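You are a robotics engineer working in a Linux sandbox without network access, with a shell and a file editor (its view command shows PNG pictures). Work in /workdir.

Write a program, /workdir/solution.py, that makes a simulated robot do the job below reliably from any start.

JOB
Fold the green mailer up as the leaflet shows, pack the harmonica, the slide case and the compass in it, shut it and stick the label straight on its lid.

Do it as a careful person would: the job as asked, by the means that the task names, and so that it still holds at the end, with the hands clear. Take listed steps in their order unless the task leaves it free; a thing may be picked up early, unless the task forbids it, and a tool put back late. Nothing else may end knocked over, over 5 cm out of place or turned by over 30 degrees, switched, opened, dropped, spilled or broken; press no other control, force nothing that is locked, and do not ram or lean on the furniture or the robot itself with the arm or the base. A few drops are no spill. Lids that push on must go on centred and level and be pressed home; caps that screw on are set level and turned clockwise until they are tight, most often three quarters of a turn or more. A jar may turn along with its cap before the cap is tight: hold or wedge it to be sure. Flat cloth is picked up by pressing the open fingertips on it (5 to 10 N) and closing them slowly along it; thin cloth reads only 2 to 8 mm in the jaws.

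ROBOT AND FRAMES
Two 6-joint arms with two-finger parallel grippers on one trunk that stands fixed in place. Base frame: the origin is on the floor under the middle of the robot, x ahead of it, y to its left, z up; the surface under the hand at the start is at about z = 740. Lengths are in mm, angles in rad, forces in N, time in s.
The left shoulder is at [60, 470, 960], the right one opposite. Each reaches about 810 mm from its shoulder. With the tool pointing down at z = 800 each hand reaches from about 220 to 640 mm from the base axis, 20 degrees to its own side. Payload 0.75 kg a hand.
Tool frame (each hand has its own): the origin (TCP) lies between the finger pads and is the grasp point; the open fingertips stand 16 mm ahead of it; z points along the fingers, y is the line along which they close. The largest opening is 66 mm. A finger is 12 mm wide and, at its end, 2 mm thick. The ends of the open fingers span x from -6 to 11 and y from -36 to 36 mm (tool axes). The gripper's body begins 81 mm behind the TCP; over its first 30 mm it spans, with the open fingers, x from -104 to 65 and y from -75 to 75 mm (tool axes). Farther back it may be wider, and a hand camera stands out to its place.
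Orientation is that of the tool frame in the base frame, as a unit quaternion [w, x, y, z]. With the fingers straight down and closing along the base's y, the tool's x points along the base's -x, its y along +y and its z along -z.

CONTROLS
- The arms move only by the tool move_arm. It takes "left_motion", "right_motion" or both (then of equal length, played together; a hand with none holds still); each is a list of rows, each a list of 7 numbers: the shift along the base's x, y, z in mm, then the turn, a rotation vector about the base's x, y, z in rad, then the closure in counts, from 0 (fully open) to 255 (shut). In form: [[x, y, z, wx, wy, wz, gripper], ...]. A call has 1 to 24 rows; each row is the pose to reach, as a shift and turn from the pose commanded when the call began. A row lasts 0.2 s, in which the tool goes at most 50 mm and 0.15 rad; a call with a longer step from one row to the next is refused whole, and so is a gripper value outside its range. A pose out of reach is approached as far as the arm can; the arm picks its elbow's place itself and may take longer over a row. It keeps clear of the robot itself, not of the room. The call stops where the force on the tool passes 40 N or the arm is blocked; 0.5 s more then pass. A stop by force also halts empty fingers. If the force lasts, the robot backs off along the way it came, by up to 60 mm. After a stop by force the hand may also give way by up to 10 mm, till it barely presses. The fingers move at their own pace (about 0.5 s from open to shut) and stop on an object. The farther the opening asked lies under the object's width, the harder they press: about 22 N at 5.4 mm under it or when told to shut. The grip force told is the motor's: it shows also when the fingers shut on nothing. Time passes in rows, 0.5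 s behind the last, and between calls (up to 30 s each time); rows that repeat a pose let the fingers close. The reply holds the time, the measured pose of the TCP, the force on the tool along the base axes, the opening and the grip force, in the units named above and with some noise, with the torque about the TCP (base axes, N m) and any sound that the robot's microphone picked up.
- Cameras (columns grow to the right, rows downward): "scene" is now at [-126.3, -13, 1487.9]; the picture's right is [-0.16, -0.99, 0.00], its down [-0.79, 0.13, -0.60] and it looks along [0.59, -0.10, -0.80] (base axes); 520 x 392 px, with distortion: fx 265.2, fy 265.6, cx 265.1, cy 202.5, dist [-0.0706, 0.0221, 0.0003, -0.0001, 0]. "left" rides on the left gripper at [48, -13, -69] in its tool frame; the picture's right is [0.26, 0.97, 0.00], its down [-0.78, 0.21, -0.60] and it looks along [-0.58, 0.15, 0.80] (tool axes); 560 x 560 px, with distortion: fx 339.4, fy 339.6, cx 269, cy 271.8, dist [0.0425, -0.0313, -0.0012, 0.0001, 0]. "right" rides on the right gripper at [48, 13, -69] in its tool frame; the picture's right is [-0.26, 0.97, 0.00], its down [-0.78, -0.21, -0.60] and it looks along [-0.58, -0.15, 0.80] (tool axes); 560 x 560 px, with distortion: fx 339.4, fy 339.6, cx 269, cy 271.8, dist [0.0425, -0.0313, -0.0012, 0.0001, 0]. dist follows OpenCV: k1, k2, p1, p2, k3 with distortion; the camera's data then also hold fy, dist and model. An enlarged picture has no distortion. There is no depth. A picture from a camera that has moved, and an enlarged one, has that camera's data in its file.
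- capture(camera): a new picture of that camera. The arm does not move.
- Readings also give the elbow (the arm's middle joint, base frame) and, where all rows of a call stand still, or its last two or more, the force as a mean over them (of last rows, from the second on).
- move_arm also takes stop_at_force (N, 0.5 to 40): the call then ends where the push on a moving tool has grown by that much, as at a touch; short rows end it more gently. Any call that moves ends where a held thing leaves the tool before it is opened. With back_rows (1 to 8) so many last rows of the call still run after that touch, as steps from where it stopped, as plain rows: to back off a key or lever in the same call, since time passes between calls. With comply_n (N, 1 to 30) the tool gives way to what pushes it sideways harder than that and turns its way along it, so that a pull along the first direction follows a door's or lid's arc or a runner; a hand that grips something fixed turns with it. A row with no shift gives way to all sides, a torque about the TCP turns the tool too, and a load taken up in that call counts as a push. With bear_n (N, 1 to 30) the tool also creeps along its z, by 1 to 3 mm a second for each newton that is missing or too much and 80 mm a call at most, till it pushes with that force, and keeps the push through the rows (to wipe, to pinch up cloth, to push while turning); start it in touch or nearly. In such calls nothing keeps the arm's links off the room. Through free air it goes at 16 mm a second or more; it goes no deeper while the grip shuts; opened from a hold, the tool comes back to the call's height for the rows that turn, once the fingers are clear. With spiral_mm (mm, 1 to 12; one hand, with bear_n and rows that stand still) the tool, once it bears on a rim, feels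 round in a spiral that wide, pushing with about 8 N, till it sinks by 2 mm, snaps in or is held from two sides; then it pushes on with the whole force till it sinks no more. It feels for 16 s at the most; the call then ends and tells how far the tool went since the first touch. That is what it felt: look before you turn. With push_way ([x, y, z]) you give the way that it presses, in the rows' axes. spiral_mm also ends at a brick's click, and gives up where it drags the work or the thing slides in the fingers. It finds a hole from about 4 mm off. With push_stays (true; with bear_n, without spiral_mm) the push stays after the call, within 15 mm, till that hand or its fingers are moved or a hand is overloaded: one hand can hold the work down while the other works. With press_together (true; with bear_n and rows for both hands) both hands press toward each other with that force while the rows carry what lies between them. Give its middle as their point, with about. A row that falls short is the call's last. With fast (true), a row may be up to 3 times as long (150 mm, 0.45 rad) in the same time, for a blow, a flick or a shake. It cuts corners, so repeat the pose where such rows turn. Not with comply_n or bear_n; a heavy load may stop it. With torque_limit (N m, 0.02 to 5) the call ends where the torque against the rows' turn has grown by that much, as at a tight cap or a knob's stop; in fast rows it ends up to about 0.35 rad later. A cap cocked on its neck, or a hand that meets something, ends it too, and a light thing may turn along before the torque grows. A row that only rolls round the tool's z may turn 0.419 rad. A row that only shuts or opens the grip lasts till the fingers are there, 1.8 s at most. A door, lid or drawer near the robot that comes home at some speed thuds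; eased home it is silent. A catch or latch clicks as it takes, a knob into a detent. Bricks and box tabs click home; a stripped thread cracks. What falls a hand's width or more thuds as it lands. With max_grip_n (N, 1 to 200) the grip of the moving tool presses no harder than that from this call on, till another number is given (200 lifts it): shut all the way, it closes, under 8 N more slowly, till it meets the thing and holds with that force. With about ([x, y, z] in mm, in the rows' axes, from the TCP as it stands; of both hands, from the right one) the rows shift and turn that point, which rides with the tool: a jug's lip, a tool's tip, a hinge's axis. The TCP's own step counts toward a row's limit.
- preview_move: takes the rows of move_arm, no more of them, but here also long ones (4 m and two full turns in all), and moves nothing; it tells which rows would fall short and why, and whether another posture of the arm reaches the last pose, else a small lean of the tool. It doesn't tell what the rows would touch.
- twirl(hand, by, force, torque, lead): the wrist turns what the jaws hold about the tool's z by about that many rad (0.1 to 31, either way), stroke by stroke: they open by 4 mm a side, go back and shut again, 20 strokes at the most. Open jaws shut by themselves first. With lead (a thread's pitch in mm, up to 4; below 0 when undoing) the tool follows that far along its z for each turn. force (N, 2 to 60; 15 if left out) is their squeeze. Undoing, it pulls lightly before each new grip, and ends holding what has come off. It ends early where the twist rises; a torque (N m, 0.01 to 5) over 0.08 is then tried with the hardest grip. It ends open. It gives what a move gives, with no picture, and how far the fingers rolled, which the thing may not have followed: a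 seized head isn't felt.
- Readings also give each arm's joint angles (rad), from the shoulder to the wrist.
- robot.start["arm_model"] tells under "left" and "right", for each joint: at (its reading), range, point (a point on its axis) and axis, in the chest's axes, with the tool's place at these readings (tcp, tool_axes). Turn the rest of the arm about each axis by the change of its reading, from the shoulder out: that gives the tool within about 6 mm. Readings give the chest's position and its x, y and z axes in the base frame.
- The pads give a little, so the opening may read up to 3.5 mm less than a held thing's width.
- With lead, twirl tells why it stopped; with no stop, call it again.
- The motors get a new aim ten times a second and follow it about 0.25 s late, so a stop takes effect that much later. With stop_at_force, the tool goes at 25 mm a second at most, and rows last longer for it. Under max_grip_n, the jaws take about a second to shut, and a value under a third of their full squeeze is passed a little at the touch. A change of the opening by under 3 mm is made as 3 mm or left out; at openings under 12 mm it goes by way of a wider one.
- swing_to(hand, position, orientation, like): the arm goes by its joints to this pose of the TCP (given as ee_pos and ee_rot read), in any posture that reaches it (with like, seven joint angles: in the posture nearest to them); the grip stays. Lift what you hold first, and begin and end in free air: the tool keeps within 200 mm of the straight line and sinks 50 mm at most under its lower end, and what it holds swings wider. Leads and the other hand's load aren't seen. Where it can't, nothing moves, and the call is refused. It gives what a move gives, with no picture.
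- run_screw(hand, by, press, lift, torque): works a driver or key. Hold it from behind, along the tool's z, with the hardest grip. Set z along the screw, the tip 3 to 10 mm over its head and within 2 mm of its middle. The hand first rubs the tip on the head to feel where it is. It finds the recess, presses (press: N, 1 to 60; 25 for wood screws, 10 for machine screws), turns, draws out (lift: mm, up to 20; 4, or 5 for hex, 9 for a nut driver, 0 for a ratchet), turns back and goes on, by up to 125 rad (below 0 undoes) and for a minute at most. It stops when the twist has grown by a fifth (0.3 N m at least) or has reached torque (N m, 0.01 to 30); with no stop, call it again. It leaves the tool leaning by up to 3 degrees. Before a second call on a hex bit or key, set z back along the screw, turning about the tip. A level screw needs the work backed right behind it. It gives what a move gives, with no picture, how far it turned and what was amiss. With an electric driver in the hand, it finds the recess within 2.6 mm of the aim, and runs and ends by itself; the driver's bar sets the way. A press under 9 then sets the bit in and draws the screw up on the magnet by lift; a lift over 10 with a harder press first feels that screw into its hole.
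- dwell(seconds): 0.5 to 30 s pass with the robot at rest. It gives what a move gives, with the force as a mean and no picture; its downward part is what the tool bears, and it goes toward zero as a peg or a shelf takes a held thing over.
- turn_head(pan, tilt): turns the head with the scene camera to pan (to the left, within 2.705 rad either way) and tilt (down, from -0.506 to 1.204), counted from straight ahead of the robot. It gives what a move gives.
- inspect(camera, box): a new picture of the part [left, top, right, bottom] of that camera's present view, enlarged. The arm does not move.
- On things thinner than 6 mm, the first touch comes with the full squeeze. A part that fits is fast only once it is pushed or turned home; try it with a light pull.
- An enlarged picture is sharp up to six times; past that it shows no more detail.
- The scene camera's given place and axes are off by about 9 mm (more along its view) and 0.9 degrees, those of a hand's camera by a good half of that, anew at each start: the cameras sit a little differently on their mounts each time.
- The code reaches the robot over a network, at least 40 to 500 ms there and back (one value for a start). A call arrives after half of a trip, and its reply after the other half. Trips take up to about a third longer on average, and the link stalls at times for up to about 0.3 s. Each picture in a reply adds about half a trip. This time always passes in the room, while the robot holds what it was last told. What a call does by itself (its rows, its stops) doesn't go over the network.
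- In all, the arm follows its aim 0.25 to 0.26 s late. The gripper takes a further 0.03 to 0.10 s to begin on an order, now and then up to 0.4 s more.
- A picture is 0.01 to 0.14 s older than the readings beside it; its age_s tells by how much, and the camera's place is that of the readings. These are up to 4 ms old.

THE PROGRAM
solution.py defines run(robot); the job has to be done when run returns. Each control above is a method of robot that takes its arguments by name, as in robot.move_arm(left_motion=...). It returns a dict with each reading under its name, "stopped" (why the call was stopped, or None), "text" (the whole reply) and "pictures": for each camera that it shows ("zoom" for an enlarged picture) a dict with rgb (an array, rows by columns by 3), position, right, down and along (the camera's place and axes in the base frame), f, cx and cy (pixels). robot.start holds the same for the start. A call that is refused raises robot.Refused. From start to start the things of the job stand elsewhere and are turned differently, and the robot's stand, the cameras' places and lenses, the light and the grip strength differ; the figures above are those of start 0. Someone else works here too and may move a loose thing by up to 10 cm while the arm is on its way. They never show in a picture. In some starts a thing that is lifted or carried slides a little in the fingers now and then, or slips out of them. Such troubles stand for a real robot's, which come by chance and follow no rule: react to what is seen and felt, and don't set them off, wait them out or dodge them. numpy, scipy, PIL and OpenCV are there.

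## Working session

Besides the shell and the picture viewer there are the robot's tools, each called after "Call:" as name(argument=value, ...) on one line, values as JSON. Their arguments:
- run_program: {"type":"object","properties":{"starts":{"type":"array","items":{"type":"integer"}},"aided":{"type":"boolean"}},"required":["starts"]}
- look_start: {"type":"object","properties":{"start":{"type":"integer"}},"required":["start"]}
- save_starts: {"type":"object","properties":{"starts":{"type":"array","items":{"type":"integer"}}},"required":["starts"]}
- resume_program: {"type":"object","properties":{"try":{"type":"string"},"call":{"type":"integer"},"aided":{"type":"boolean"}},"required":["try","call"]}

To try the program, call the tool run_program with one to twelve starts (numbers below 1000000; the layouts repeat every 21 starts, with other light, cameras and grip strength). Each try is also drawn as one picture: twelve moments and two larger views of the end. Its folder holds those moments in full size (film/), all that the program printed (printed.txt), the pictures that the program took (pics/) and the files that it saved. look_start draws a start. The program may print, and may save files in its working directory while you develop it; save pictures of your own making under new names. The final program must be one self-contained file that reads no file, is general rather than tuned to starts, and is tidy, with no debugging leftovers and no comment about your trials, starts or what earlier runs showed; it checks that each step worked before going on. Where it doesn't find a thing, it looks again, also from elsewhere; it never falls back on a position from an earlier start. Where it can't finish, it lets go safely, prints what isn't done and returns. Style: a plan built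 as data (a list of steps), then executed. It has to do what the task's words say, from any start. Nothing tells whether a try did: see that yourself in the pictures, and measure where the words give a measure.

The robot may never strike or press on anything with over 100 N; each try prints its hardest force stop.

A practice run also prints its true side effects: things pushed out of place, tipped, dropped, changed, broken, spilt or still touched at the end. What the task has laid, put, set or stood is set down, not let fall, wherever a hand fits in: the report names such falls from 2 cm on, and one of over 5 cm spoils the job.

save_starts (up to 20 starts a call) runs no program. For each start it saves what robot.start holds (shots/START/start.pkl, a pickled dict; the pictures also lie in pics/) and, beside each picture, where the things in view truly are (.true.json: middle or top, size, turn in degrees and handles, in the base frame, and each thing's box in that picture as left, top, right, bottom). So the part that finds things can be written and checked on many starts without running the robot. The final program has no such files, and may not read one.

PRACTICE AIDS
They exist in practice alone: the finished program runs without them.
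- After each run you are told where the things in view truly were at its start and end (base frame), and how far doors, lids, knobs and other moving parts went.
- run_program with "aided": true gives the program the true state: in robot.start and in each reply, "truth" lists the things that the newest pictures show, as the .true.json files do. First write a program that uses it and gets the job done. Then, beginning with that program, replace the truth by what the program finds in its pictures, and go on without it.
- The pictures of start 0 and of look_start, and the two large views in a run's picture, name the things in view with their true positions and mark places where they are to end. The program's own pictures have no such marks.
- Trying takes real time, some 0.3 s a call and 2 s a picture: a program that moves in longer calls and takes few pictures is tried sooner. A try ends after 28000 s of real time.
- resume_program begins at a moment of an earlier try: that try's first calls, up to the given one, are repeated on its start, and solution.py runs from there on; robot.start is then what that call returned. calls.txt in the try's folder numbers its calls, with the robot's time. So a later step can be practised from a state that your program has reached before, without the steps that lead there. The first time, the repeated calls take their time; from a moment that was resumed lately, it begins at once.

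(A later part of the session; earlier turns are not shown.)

```bash
cd /workdir && cat src/50_job.py src/60_handling.py
```

```text
# ---------------------------------------------------------------- the robot at its table

class Job:
    """The robot and what it knows of the table. Aims are given in the mailer's frame, with x
    towards the side of the hand that they are for."""

    def __init__(self, robot):
        self.robot, self.rig = robot, Rig(robot)
        self.state = {"x": 350, "y": 0, "yaw": -90, **dict.fromkeys(FOLDS, 0)}
        self.scene, self.scene_error = None, np.zeros(6)
        self.things = {}
        self.leaflet = self.backdrop = self.covered = NO_POINTS
        self.load, self.taken_from = {LEFT: (), RIGHT: ()}, None

    @property
    def pose(self):
        return np.array([self.state["x"], self.state["y"], np.radians(self.state["yaw"])])

    @pose.setter
    def pose(self, pose):
        self.state.update(x=pose[0], y=pose[1], yaw=np.degrees(pose[2]))

    def locked(self, side):
        return self.state[part(side, "outer")] > 80

    def overview(self):
        self.scene = self.robot.capture(camera="scene")["pictures"]["scene"]
        return nudged(self.scene, self.scene_error)

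    def zoom(self, points, margin=30):
        """An enlarged scene picture of these points and margin mm around them."""
        view = nudged(self.scene, self.scene_error)
        pixels = project(view, points)
        border = margin * view["f"] / np.linalg.norm(np.mean(points, 0) - view["position"])
        box = np.clip([pixels.min(0) - border, pixels.max(0) + border], 0, view["rgb"].shape[1::-1])
        demand((box[1] - box[0]).min() > 8, "a place is out of sight")
        reply = self.robot.inspect(camera="scene", box=[int(v) for v in box.ravel()])
        return nudged(reply["pictures"]["zoom"], self.scene_error)

    def hand_picture(self, side):
        arm = self.rig.arms[side]
        return hand_view(side, arm.joints, self.robot.capture(camera=HAND[side])["pictures"][HAND[side]], arm.errors)

    def search(self):
        """Find the mailer anew in the whole scene."""
        tracker = Tracker(self.overview(), self.rig, self.backdrop)
        self.state = tracker.refine(tracker.jump(tracker.jump(self.state)), dict(x=30, y=30, yaw=10), (4, 4, 2, 1))

    def look(self, *changed, **spread):
        """Update the mailer's pose and folds. The changed folds may be anywhere; spread tells
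        by how many degrees others may have moved."""
        loose = [wall for wall in ("front", "back") if self.state[wall] > 30 and not any(map(self.locked, HAND))]
        spread = {"x": 10, "y": 10, "yaw": 5, **dict.fromkeys(loose, 3), **dict.fromkeys(changed, 10), **spread}
        for _ in range(3):
            tracker = Tracker(self.zoom(card_points(self.pose, self.state)), self.rig, self.backdrop,
                              to_world(self.pose, self.covered))
            state = tracker.follow(self.state, changed, spread)
            if tracker.misfit(state) < .1:
                self.state = state
                return
            self.search()
        raise Failed("the mailer is not to be made out")

    def zoom_on(self, corners, height):
        return self.zoom(at_height(lattice(*np.transpose(corners), [0])[:, :2], TABLE + height), 0)

    def scan_table(self, find, height, first_areas):
        """What find(view, corners) gives first, in these areas and then all over the table."""
        tiles = [around((x, y), 190) for x in (370, 620) for y in (-400, 400, -150, 150, -600, 600)]
        for corners in [*first_areas, *tiles]:
            found = find(self.zoom_on(corners, height), corners)
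            if found is not None:
                return found
        return None

    def locate_item(self, name):
        known = [self.things[n] for n in (name, "board") if n in self.things]
        block = self.scan_table(lambda view, corners: find_item(view, name, corners, .6), BOARD_TOP,
                                [around(thing.pose, 180) for thing in known])
        if block is None:
            raise Failed(f"the {name} is not to be found")
        self.things[name] = block
        return block

    def locate_label(self):
        label = self.scan_table(find_label, FEEDER_SIZE[2], [around(self.things["feeder"].pose, 150)]
                                if "feeder" in self.things else [around((400, 330), 190)])
        if label is None:
            raise Failed("the label is not to be found")
        self.things["feeder"] = feeder_under(label)
        return label

    def locate_things(self):
        view = self.overview()
        self.leaflet, self.backdrop, board = leaflet_points(view), green_backdrop(view), find_board(view)
        if board:
            self.things["board"] = board
        self.locate_label()
        for name in ITEMS:
            self.locate_item(name)

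    def surroundings(self):
        return np.vstack([self.leaflet, *[thing.points() for thing in self.things.values()]])

    def obstacles(self):
        return np.vstack([card_points(self.pose, self.state), self.surroundings()])

    def go(self, side, aim, bent_up=False):
        """Take a hand through free air to an aim in the base frame."""
        stops = Router(self.rig, side, self.obstacles(), self.load[side]).route(postures(side, aim)[bent_up])
        for start, end in zip(stops, stops[1:]):
            for joints in np.linspace(start, end, int(abs(end - start).max() / .9) + 2)[1:]:
                self.rig.swing(side, joints)

    def park(self, *sides):
        for side in sides or HAND:
            if np.linalg.norm(self.rig.arms[side].aim.tip - home(side).tip) > 1:
                self.go(side, home(side))

    def travel(self, side, aim, bent_up=False, pose=None):
        self.go(side, aim.based(self.pose if pose is None else pose, side), bent_up)

    def confirm(self):
        """Make sure that the mailer has not been moved."""
        before = self.state
        self.look()
        demand(distance(before, self.state) < 12, "the mailer was moved")

    def hover(self, aims):
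        for side, aim in aims.items():
            self.travel(side, aim)
        self.confirm()

    def here(self, side):
        return self.rig.arms[side].aim.seen_from(self.pose, side)

    def together(self, ways, pose=None, **options):
        pose = self.pose if pose is None else pose
        return self.rig.move({side: [aim.based(pose, side) for aim in aims] for side, aims in ways.items()}, **options)

    def move(self, side, *aims, **options):
        return self.together({side: aims}, **options)

# ---------------------------------------------------------------- holding and moving the mailer

SQUARE = -np.pi / 2
ACROSS, DEEP = np.eye(3)[:2]


def leaning(azimuth, tilt, roll):
    """Fingers down, with the hand's body tilted towards an azimuth and rolled about the fingers."""
    return rot_z(azimuth) @ rot_y(tilt) @ tool_axes(-UP, -DEEP) @ rot_z(roll)


def sideways(tilt, bracket_in_front=False):
    """Fingers down and closing across the mailer, with the hand's body tilted to the right."""
    return leaning(0, tilt, -90 if bracket_in_front else 90)


def by_finger(point, axes, width, towards, force=(0, 0, 0)):
    """The aim that puts at a point the one fingertip which lies towards that side of the hand."""
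    return Aim(point - axes[:, 1] * np.sign(axes[:, 1] @ towards) * width / 2, axes, width, force)


def on_card(x, y, axes):
    """The shut fingertips in touch with card that lies on the table."""
    return Aim(np.array([x, y, CARD + 6 * abs(axes[2, 0]) + 2 * abs(axes[2, 1])]), axes, 0)


def press_on(job, aims, force, approach=100 * UP):
    """Bring each hand down on its aim and keep it pressing."""
    job.hover({side: aim.shifted(approach) for side, aim in aims.items()})
    job.together({s: [a.shifted(.7 * approach), a.shifted(.06 * approach)] for s, a in aims.items()})
    job.together({s: [a, a.pushing(-force * UP)] for s, a in aims.items()}, step=3)
    job.confirm()


def lift_off(job, *sides, approach=100 * UP):
    eased = {side: job.here(side).pushing((0, 0, 0)) for side in sides}
    job.together({side: [aim, aim.shifted(approach)] for side, aim in eased.items()})


def wrist_bend(job, side, aims):
    """Whether these aims are better reached with the wrist bent up."""
    based = [aim.based(job.pose, side) for aim in aims]
    return bool(freedom(side, based, True) > freedom(side, based, False))


UNDER_LID = np.array([0, -45, 130])
FLOOR_BRACE = Aim(np.array([0, -6, 4.0]), rot_x(12) @ sideways(0, True), OPEN)


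def sliding_grips(job):
    """Where to press to slide the mailer, how hard and from where to come.
    With things in it, it is not pressed but pinched by its front wall."""
    if job.state["lid"] > 70:
        return {RIGHT: Aim(np.array([0, 0, 60.0]), leaning(0, 20, 0), OPEN)}, 14, 70 * UP
    if len(job.covered):
        return {RIGHT: Aim(np.array([24, -56.5, 40]), rot_x(10) @ leaning(0, 0, 0), 24)}, 0, 70 * UP
    if max(job.state["left outer"], job.state["right outer"]) > 15:
        return {RIGHT: FLOOR_BRACE}, 14, UNDER_LID
    x, y, axes = (75, 70, sideways(25)) if job.state["back"] < 10 else (125, -18, sideways(4, True))
    return {side: on_card(x, y, rot_z(side * (-90 - job.state["yaw"])) @ axes) for side in HAND}, 13, 90 * UP


class Crowding:
    """Rates places of the mailer by how close they bring it, and hands at work on it, to the
    things, the trunk and the ends of the joints. The work is a list of (side, aims)."""

    def __init__(self, job, work):
        self.work, self.tree = work, cKDTree(job.surroundings())
        self.card = to_local(job.pose, card_points(job.pose, job.state))[::2]
        aims = [aim.mirrored(side) for side, aims in work for aim in aims]
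        self.centres = np.vstack([a.tip + (hand_balls(a.width)[:, :3] - TIP) @ a.axes.T for a in aims])
        self.radii = np.tile(hand_balls(0)[:, 3], len(aims))

    def of_card(self, pose):
        return max(0, 15 - self.tree.query(to_world(pose, self.card), distance_upper_bound=15)[0].min()) ** 2

    def __call__(self, pose):
        room = (free_room(self.tree, to_world(pose, self.centres)) - self.radii).min()
        free = min(max(freedom(side, [a.based(pose, side) for a in aims], bent_up) for bent_up in (False, True))
                   for side, aims in self.work)
        return self.of_card(pose) + max(0, 12 - room) ** 2 + max(0, 12 - free) ** 2


def slide_mailer(job, goal, crowding):
    """One hand turns with the mailer, two go round each other. The fingers slip a little as they
    turn it, so they go farther than it has to."""
    grips, force, approach = sliding_grips(job)
    alone = len(grips) == 1
    slip = np.clip(.4 * (goal[2] - job.pose[2]), -.12, .12)
    goal = goal + [0, 0, slip]
    start, middle = job.pose, (job.pose + goal) / 2
    detours = [np.r_[middle[:2] + (dx, dy), yaw] for dx in (0, -30) for dy in (0, -30, 30)
               for yaw in (middle[2], start[2], goal[2])]
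    path = min((np.vstack([np.linspace(start, via, 5)[:-1], np.linspace(via, goal, 5)]) for via in detours),
               key=lambda poses: sum(map(crowding.of_card, poses)) + np.linalg.norm(poses[4] - middle) / 3)
    press_on(job, grips, force, approach)
    if not force:
        job.move(RIGHT, grips[RIGHT].opened(0), hold=3, max_grip_n=18)
    ways = {}
    for side, grip in grips.items():
        aims = [grip.based(pose, side) for pose in path]
        headings = [unit(b.tip - a.tip + 1e-6 * UP) for a, b in zip(aims, aims[1:])]
        ways[side] = [Aim(aim.tip, (aim if alone else aims[0]).axes, None, force * (.3 * way - (1 - .15 * way[0]) * UP))
                      for aim, way in zip(aims[1:], headings)]
    job.rig.move(ways, step=10)
    job.pose = goal - [0, 0, slip]
    if not force:
        job.move(RIGHT, grips[RIGHT], hold=2, max_grip_n=200)
    lift_off(job, *grips, approach=approach)
    job.park()


def make_room(job, *work):
    """With the hands out of the way, see where the mailer is, and slide it to where there is room
    for the work."""
    job.park()
    for _ in range(4):
        job.look()
        crowding, turnable = Crowding(job, work), job.state["lid"] < 70
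        askew = turnable and abs(job.pose[2] - SQUARE) > np.radians(6 if len(sliding_grips(job)[0]) == 2 else 10)
        if not askew and crowding(job.pose) < 20:
            return
        xs = range(345, 430, 10)
        places = lattice(xs, range(-130, 131, 10), [SQUARE if turnable else job.pose[2]])
        costs = np.array([crowding(place) for place in places])
        if not askew and min(costs) > .6 * crowding(job.pose) - 15:
            return
        nearby = cv2.blur(np.minimum(costs, 200).reshape(len(xs), -1), (3, 3), borderType=cv2.BORDER_REPLICATE).ravel()
        costs += nearby / 2 + np.linalg.norm(places - job.pose, axis=1) / 20
        slide_mailer(job, places[costs.argmin()], crowding)
    raise Failed("the mailer does not slide to a free place")
```

```bash
cd /workdir && ls runs/112_start120 | head -30; grep -h "tuck_flap" runs/*/trace.txt | grep -E "tuck_flap:[0-9]+ " | awk '{print $3}' | sort | uniq -c | sort -rn | head -20
```

```text
calls.txt
film
film.png
log.pkl
pics
printed.txt
snap_73.pkl
solution.py
trace.txt
     13 shut_lid:1899>tuck_flap:1891
     10 shut_lid:1899>tuck_flap:1893
     10 shut_lid:1899>tuck_flap:1892
     10 shut_lid:1899>tuck_flap:1889
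     10 shut_lid:1899>tuck_flap:1887
     10 shut_lid:1879>tuck_flap:1872
     10 shut_lid:1856>tuck_flap:1848
      9 shut_lid:1879>tuck_flap:1871
      8 shut_lid:1879>tuck_flap:1873
      8 shut_lid:1879>tuck_flap:1869
      8 shut_lid:1879>tuck_flap:1867
      7 shut_lid:1856>tuck_flap:1850
      7 shut_lid:1856>tuck_flap:1849
      7 shut_lid:1856>tuck_flap:1846
      7 shut_lid:1856>tuck_flap:1844
      6 shut_lid:1835>tuck_flap:1827
      5 shut_lid:1835>tuck_flap:1829
      5 shut_lid:1835>tuck_flap:1828
      5 shut_lid:1835>tuck_flap:1825
      5 shut_lid:1835>tuck_flap:1823
```

```bash
cd /workdir && for d in runs/1[01][0-9]_*; do [ -f $d/trace.txt ] || continue; grep -B2 -h "PEEK down" $d/trace.txt | grep -E "\|r|PEEK" | sed "s#^#$(basename $d) #" | cut -c1-200; done | head -80
```

```text
100_start3 745 1521 shut_lid:1787>tuck_flap:1778  |r [  1  28 167] e[ 0.7  8.1 19.8] f[-3  5 34] w41/0 
100_start3 746 PEEK down rt=87 F=90 lt=78 B=89 lbe=89 li=100 lw=91 L=3 rw=91 T=92 x=395 y=-115 yaw=-89
101_start10 657 1130 shut_lid:1833>tuck_flap:1823  |r [  2  19 142] e[ 2.  -3.4 -6.4] f[-8  7  4] w44/0 
101_start10 658 PEEK down F=89 B=91 lt=81 li=97 L=11 lw=92 ri=85 rt=93 T=115 rw=91 x=414 y=-120 yaw=-93
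101_start13 614 1065 shut_lid:1833>tuck_flap:1823  |r [  2  17 143] e[ 1.8 -3.2 -4.6] f[-6  5  4] w45/0 
101_start13 615 PEEK down ri=86 F=90 rt=93 lt=80 li=99 B=91 lw=94 L=10 rw=93 T=115 x=396 y=-105 yaw=-91
101_start14 712 1328 shut_lid:1833>tuck_flap:1823  |r [  1  19 145] e[ 1.2 -2.2 -2.8] f[-7  7  4] w44/1 
101_start14 713 PEEK down ri=85 rt=93 B=91 lt=79 lw=93 L=9 li=99 F=90 T=113 rw=91 x=403 y=-116 yaw=-90
102_start12 640 1094 shut_lid:1835>tuck_flap:1825  |r [  1  21 146] e[ 1.3 -2.6 -2.2] f[-1  1  1] w44/0 
102_start12 641 PEEK down B=90 F=89 L=9 rt=93 li=99 lt=80 rw=93 ri=85 lw=95 T=111 x=404 y=-119 yaw=-88
102_start16 641 1314 shut_lid:1835>tuck_flap:1825  |r [  2  17 143] e[ 1.9 -3.5 -4.4] f[-5  8  4] w43/0 
102_start16 642 PEEK down lt=80 li=98 B=91 F=89 lw=93 L=10 ri=85 rt=93 T=113 rw=93 x=406 y=-132 yaw=-87
102_start17 599 1059 shut_lid:1835>tuck_flap:1825  |r [  2  17 141] e[ 2.3 -3.7 -6.3] f[-6  8  2] w44/0 
102_start17 600 PEEK down B=91 lt=80 F=89 L=11 lw=93 li=98 ri=85 rw=93 rt=94 T=115 x=407 y=-126 yaw=-83
102_start18 737 1322 shut_lid:1835>tuck_flap:1825  |r [  1  19 144] e[ 0.8 -2.2 -4. ] f[-6  7  3] w44/0 
102_start18 738 PEEK down B=91 F=89 rt=93 L=11 lw=95 T=114 lt=80 li=99 ri=86 rw=91 x=410 y=-125 yaw=-88
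102_start3 669 1384 shut_lid:1835>tuck_flap:1825  |r [  0  20 145] e[ 0.3 -2.6 -3.8] f[-7  8  5] w44/2 
102_start3 670 PEEK down rt=93 F=89 lt=80 B=90 lbe=89 li=98 lw=92 L=9 rw=91 T=111 x=400 y=-133 yaw=-86
103_start19 611 1039 shut_lid:1856>tuck_flap:1846  |r [  0  19 146] e[ 0.4 -2.  -1.9] f[-6  6  4] w44/0 
103_start19 612 PEEK down F=89 rt=93 B=90 ri=85 L=10 rw=94 lw=94 T=116 lt=79 li=99 x=401 y=-108 yaw=-89
103_start22 606 1167 shut_lid:1856>tuck_flap:1846  |r [  2  17 139] e[ 2.4 -3.6 -8.2] f[-3  3  2] w44/3 
103_start22 607 PEEK down B=91 lt=80 F=89 li=99 lw=94 L=10 ri=85 rt=93 rw=92 T=116 x=406 y=-130 yaw=-84
103_start23 601 1182 shut_lid:1856>tuck_flap:1846  |r [  2  17 144] e[ 2.1 -2.3 -2.6] f[-6  7  3] w43/0 
103_start23 602 PEEK down F=89 ri=85 rt=93 lt=80 rw=94 B=90 li=98 lw=96 L=10 T=115 x=407 y=-114 yaw=-89
103_start25 573 1231 shut_lid:1856>tuck_flap:1846  |r [  2  18 143] e[ 2.3 -3.1 -5.2] f[-7  7  3] w44/1 
103_start25 574 PEEK down B=91 F=89 lt=80 L=10 li=98 lw=96 ri=85 T=115 rt=93 rw=92 x=397 y=-115 yaw=-83
103_start28 677 1166 shut_lid:1856>tuck_flap:1846  |r [  2  18 143] e[ 1.8 -3.6 -5.2] f[-6  6  3] w43/1 
103_start28 678 PEEK down F=89 lt=80 B=91 li=99 ri=85 rt=93 rw=92 lw=96 L=10 T=114 x=403 y=-123 yaw=-87
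103_start36 572 972 shut_lid:1856>tuck_flap:1846  |r [  1  18 142] e[ 0.6 -3.  -5.6] f[-6  7  4] w44/0 
103_start36 573 PEEK down B=91 L=11 rw=91 rt=93 F=89 lw=95 lt=79 li=99 T=119 ri=85 x=404 y=-116 yaw=-87
103_start39 636 1066 shut_lid:1856>tuck_flap:1846  |r [  2  17 143] e[ 1.6 -3.1 -4.4] f[-7  7  3] w46/0 
103_start39 637 PEEK down B=90 F=89 rt=93 L=10 lw=95 lt=80 T=114 li=99 ri=86 rw=90 x=414 y=-128 yaw=-88
105_start26 642 1100 shut_lid:1879>tuck_flap:1869  |r [  1  18 144] e[ 1.  -3.1 -3.7] f[-5  5  4] w44/0 
105_start26 643 PEEK down F=89 lt=80 B=90 li=98 lbe=89 rt=93 rw=93 L=10 lw=97 T=113 x=418 y=-120 yaw=-90
105_start42 681 1278 shut_lid:1879>tuck_flap:1869  |r [  1  20 145] e[ 0.9 -2.1 -2.8] f[-5  7  4] w44/0 
105_start42 682 PEEK down F=89 lt=80 B=90 li=98 rt=93 lbe=89 rw=92 lw=97 L=10 T=113 x=412 y=-134 yaw=-88
105_start44 583 1014 shut_lid:1879>tuck_flap:1869  |r [  1  17 141] e[ 0.6 -2.7 -6.2] f[-6  6  3] w44/0 
105_start44 584 PEEK down lt=79 F=89 lbe=89 li=99 B=90 lw=96 L=10 rt=93 rw=92 T=119 x=403 y=-120 yaw=-88
105_start46 605 1137 shut_lid:1879>tuck_flap:1869  |r [  1  18 142] e[ 0.9 -3.3 -6.2] f[-7  8  3] w43/0 
105_start46 606 PEEK down F=89 rt=94 B=91 lt=80 lbe=89 lw=96 li=99 L=11 T=116 rw=92 x=403 y=-115 yaw=-88
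105_start48 589 1011 shut_lid:1879>tuck_flap:1869  |r [  1  17 142] e[ 1.5 -3.1 -5. ] f[-6  6  3] w44/0 
105_start48 590 PEEK down ri=85 B=90 rt=93 L=9 F=89 rw=91 lw=96 li=98 lt=80 T=119 x=415 y=-111 yaw=-88
105_start52 590 1095 shut_lid:1879>tuck_flap:1869  |r [  2  17 138] e[ 1.5 -2.9 -8.9] f[-5  4  4] w44/0 
105_start52 591 PEEK down F=89 B=90 lt=80 li=98 L=9 lw=95 ri=86 rt=93 T=122 rw=92 x=417 y=-131 yaw=-89
105_start54 635 1172 shut_lid:1879>tuck_flap:1869  |r [  2  18 143] e[ 1.8 -3.1 -4.7] f[-8  7  3] w44/0 
105_start54 636 PEEK down F=89 B=91 lt=80 li=98 rt=93 rw=92 ri=85 lw=94 L=11 T=115 x=416 y=-117 yaw=-89
105_start56 665 1195 shut_lid:1879>tuck_flap:1869  |r [  0  17 143] e[ 0.4 -3.8 -4.6] f[-8  7  3] w44/0 
105_start56 666 PEEK down ri=86 rt=93 lt=79 li=99 F=89 B=91 lw=94 L=10 T=113 rw=90 x=415 y=-119 yaw=-87
110_start100 653 1114 shut_lid:1899>tuck_flap:1889  |r [  1  18 144] e[ 1.2 -2.9 -3.4] f[-7  7  3] w43/1 
110_start100 654 PEEK down lt=79 li=99 B=90 F=89 ri=85 lw=96 rt=93 L=10 T=115 rw=93 x=418 y=-124 yaw=-89
110_start101 584 1162 shut_lid:1899>tuck_flap:1889  |r [  1  17 143] e[ 1.3 -3.1 -4.5] f[-6  7  3] w43/0 
110_start101 585 PEEK down lbe=89 B=91 lt=81 li=98 F=89 lw=96 L=10 rw=93 rt=93 T=115 x=416 y=-123 yaw=-86
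110_start102 618 1040 shut_lid:1899>tuck_flap:1889  |r [  0  18 144] e[ 0.3 -2.8 -3.9] f[-5  5  2] w45/0 
110_start102 619 PEEK down F=89 B=91 rt=94 lt=80 lw=97 L=11 li=99 T=114 ri=85 rw=90 x=414 y=-134 yaw=-87
110_start103 600 1054 shut_lid:1899>tuck_flap:1889  |r [  1  19 145] e[ 0.8 -2.5 -2.9] f[-6  7  3] w44/0 
110_start103 601 PEEK down B=90 F=89 rt=93 L=10 lt=80 lw=95 T=117 li=98 ri=86 rw=93 x=403 y=-115 yaw=-88
110_start104 622 1167 shut_lid:1899>tuck_flap:1889  |r [  1  19 144] e[ 0.6 -2.9 -3.6] f[-7  7  3] w43/1 
110_start104 623 PEEK down B=91 L=10 ri=86 lw=92 lt=80 rt=93 F=89 li=98 T=115 rw=94 x=413 y=-126 yaw=-89
110_start105 682 1150 shut_lid:1899>tuck_flap:1889  |r [  1  18 146] e[ 0.7 -2.5 -1.6] f[-5  6  4] w44/2 
110_start105 683 PEEK down F=89 lt=79 li=99 B=91 ri=86 rt=93 lw=95 rw=93 L=9 T=112 x=412 y=-130 yaw=-88
110_start106 602 1242 shut_lid:1899>tuck_flap:1889  |r [  1  18 143] e[ 0.7 -2.8 -5. ] f[-7  8  3] w43/1 
110_start106 603 PEEK down B=91 lbe=89 lt=80 F=89 li=98 L=10 lw=95 rt=93 rw=92 T=113 x=420 y=-122 yaw=-83
110_start107 574 982 shut_lid:1899>tuck_flap:1889  |r [  1  19 143] e[ 1.5 -2.  -4.4] f[-8  8  4] w44/0 
110_start107 575 PEEK down F=89 lt=80 B=91 li=98 lbe=89 rt=93 rw=91 lw=94 L=10 T=115 x=407 y=-108 yaw=-89
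110_start108 674 1164 shut_lid:1899>tuck_flap:1889  |r [  0  18 142] e[ 0.2 -3.3 -5.6] f[-8  8  4] w45/0 
110_start108 675 PEEK down lt=79 F=89 li=99 lbe=89 B=91 lw=94 rt=89 L=10 rw=93 T=112 x=415 y=-129 yaw=-85
110_start50 638 1061 shut_lid:1899>tuck_flap:1889  |r [  2  19 142] e[ 2.1 -2.1 -6.1] f[-6  7  2] w43/0 
110_start50 639 PEEK down lt=80 B=91 li=99 lw=97 F=89 L=10 ri=85 rt=93 rw=92 T=117 x=424 y=-131 yaw=-88
```

```bash
cd /workdir && cat > solution.py <<'EOF'
import numpy as np
from PIL import Image
def run(robot):
    s=robot.start
    print({k:s[k] for k in s if k.startswith('right_') and 'joint' not in k})
    r=robot.inspect(camera='scene',box=[200,100,400,300])
    for t in r.get('truth') or []:
        if 'mailer' in t['name'] and ('lid' in t['name'] or 'flap' in t['name'] or t['name']=='green mailer'): print(t['name'],t.get('now'),t.get('centre'),t.get('yaw'),t.get('tilt'))
    robot.capture(camera='right')
EOF
```

```text
(no output)
```

Call:
resume_program(try="111_start120", call=559, aided=true)

```text
start 120: the program ran to its end; ended at 1151 s after 2 calls; force stops 0; side effects: ml box lid is still touched; ml box flap is still touched; picture: runs/129_start120/film.png
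truly, at the start (base frame, mm): green mailer middle [278.0, 59.0, 741.0], turned -77.0 degrees; harmonica middle [364.0, -354.0, 757.0], turned 82.0 degrees; green mailer inside top [282.0, 60.0, 743.0], turned -77.0 degrees; slide case middle [527.0, -406.0, 756.0], turned 83.0 degrees; compass middle [452.0, -351.0, 756.0], turned 59.0 degrees; label middle [365.0, 407.0, 815.0], turned -98.0 degrees; keepsake board middle [448.0, -370.0, 744.0], turned 79.0 degrees; green mailer back wall middle [362.0, 78.0, 741.0], turned to -0.0 degrees (shut 90.0, open 0.0); green mailer left back ear middle [334.0, 194.0, 741.0], turned to 0.0 degrees (shut 90.0, open 0.0); green mailer lid middle [443.0, 96.0, 741.0], turned to -0.0 degrees (shut 90.0, open 0.0); green mailer left outer wall middle [250.0, 183.0, 741.0], turned to -0.0 degrees (shut 90.0, open 0.0); green mailer left lid wing middle [421.0, 202.0, 741.0], turned to 0.0 degrees (shut 90.0, open 0.0); green mailer right back ear middle [387.0, -39.0, 741.0], turned to 0.0 degrees (shut 90.0, open 0.0); green mailer left wall top middle [243.0, 215.0, 741.0], turned to 0.0 degrees (shut 90.0, open 0.0); green mailer front wall middle [195.0, 40.0, 741.0], turned to 0.0 degrees (shut 90.0, open 0.0); green mailer right outer wall middle [306.0, -65.0, 741.0], turned to -0.0 degrees (shut 90.0, open 0.0)
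truly, at the end (base frame, mm): green mailer middle [413.0, -130.0, 741.0], turned -90.0 degrees; harmonica middle [448.0, -130.0, 752.0], turned 91.0 degrees; green mailer inside top [417.0, -130.0, 743.0], turned -90.0 degrees; slide case middle [400.0, -97.0, 751.0], turned -1.0 degrees; compass middle [399.0, -166.0, 751.0], turned -30.0 degrees; label middle [365.0, 407.0, 815.0], turned -98.0 degrees; green mailer tuck flap middle [424.0, -130.0, 889.0], turned to 120.3 degrees (shut 90.0, open 0.0); green mailer lid middle [455.0, -130.0, 853.0], turned to 11.9 degrees (shut 90.0, open 0.0); green mailer left lid wing middle [435.0, -45.0, 849.0], turned to 96.7 degrees (shut 90.0, open 0.0); green mailer right lid wing middle [434.0, -217.0, 849.0], turned to 90.6 degrees (shut 90.0, open 0.0); green mailer back wall middle [468.0, -130.0, 771.0], turned to 91.3 degrees (shut 90.0, open 0.0); green mailer right wall top middle [413.0, -225.0, 799.0], turned to 94.1 degrees (shut 90.0, open 0.0); green mailer left wall top middle [413.0, -35.0, 800.0], turned to 80.4 degrees (shut 90.0, open 0.0); green mailer front wall middle [356.0, -130.0, 770.0], turned to 89.6 degrees (shut 90.0, open 0.0); green mailer left inner wall middle [413.0, -39.0, 772.0], turned to 98.8 degrees (shut 90.0, open 0.0); green mailer right inner wall middle [413.0, -221.0, 771.0], turned to 85.2 degrees (shut 90.0, open 0.0)
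truly, parts that move: green mailer back wall turns from 90 (shut) to 0 (open) degrees: -0 at the start, -0 to 138 on the way, 91.3 at the end; green mailer left back ear turns from 90 (shut) to 0 (open) degrees: 0 at the start, -1.2 to 155.2 on the way, 89.5 at the end; green mailer lid turns from 90 (shut) to 0 (open) degrees: -0 at the start, -3.6 to 11.9 on the way, 11.9 at the end; green mailer left outer wall turns from 90 (shut) to 0 (open) degrees: -0 at the start, -0 to 90.5 on the way, 89.6 at the end; green mailer left lid wing turns from 90 (shut) to 0 (open) degrees: 0 at the start, -1.4 to 163.3 on the way, 96.7 at the end; green mailer right back ear turns from 90 (shut) to 0 (open) degrees: 0 at the start, -5.6 to 148.6 on the way, 89.5 at the end; green mailer left wall top turns from 90 (shut) to 0 (open) degrees: 0 at the start, 0 to 98.9 on the way, 80.4 at the end; green mailer front wall turns from 90 (shut) to 0 (open) degrees: 0 at the start, 0 to 141 on the way, 89.6 at the end
{'right_ee_pos': [431.7, -128.7, 890.8], 'right_ee_rot': [-0.005, 0.736, -0.675, 0.046], 'right_ft_force': [6.8, 7.4, 2.8], 'right_moment': [-0.11, 0.24, -0.02], 'right_width': 43.6, 'right_grasp_force': 0.4, 'right_elbow': [213.1, -319.0, 1178.2]}
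green mailer None [413.0, -130.0, 741.0] -90.0 0
green mailer tuck flap 120.4 [424.0, -130.0, 889.0] None None
green mailer lid 11.9 [455.0, -130.0, 853.0] None None
green mailer left lid wing 96.7 [435.0, -45.0, 849.0] None None
green mailer right lid wing 90.6 [434.0, -217.0, 849.0] None None
```

```bash
cd /workdir && cp dev/solution_111.py solution.py && grep -n "miss()" src/*.py && grep -n "demand(" src/*.py | cut -c1-190
```

```text
src/70_sides.py:154:    demand(job.rig.arms[side].miss() < 13, "the inner wall does not go down")
src/80_lid.py:70:    demand(job.rig.arms[RIGHT].miss() < 10, "the fingers do not get over the lid's corner")
src/00_head.py:31:def demand(condition, complaint):
src/50_job.py:36:        demand((box[1] - box[0]).min() > 8, "a place is out of sight")
src/50_job.py:127:        demand(distance(before, self.state) < 12, "the mailer was moved")
src/65_walls.py:80:    demand(job.state["front"] >= 9, "the front wall did not come up")
src/65_walls.py:93:    demand(job.state["front"] > 70, "the front wall does not stand")
src/65_walls.py:127:    demand(max(wall, ear) >= 15, "the back ear did not come up")
src/65_walls.py:134:    demand(1 < job.rig.arms[RIGHT].width < 7, "the back ear is not between the fingers")
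src/65_walls.py:149:    demand(job.state["back"] > 70, "the back wall does not stand")
src/65_walls.py:198:    demand(min(job.state[name] for name in names) > 78, "the card springs back too far")
src/70_sides.py:54:    demand(job.state[outer] + job.state[roll] >= 8, "the side wall's edge did not come up")
src/70_sides.py:65:    demand(job.state[outer] > 35, "the side wall springs back too far")
src/70_sides.py:99:    demand(front > 85.5 and back > 83.5, "the front and back walls do not stand upright")
src/70_sides.py:154:    demand(job.rig.arms[side].miss() < 13, "the inner wall does not go down")
src/70_sides.py:194:    demand(job.locked(side) and (was_up or clicks), "the side wall's tabs did not take")
src/75_packing.py:45:    demand(seen, f"the {name} was moved")
src/75_packing.py:51:    demand(holds(job, name), f"the {name} is not between the fingers")
src/75_packing.py:96:    demand(holds(job, name), f"the {name} slipped out")
src/75_packing.py:100:    demand(holds(job, name), f"the {name} slipped out")
src/75_packing.py:104:    demand(lies_in_mailer(job, name), f"the {name} is not in the mailer")
src/80_lid.py:49:    demand(1 < job.rig.arms[RIGHT].width < 7, "the flap is not between the fingers")
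src/80_lid.py:52:    demand(job.rig.arms[RIGHT].width > 1, "the flap slipped from the fingers")
src/80_lid.py:59:    demand(job.state["flap"] > FLAP_CREASED, "the flap springs back too far")
src/80_lid.py:70:    demand(job.rig.arms[RIGHT].miss() < 10, "the fingers do not get over the lid's corner")
src/80_lid.py:88:    demand(job.state["lid"] > 85, "the lid does not stay shut")
src/85_label.py:52:    demand(loose_end > 2, "the label does not hang over the feeder")
src/85_label.py:57:    demand(seen is not None and np.linalg.norm(seen[:2] - label[:2]) < 12, "the label was moved")
src/85_label.py:103:    demand(label_seen(job, job.pose, LID_TOP) is not None, "the label does not lie on the lid")
src/85_label.py:111:    demand(label is not None, "the label does not lie on the lid")
src/85_label.py:122:    demand(label is not None and abs(label[2] - job.pose[2]) < np.radians(8), "the label is not straight")
src/85_label.py:123:    demand(job.state["lid"] > 85, "the lid has come open")
```

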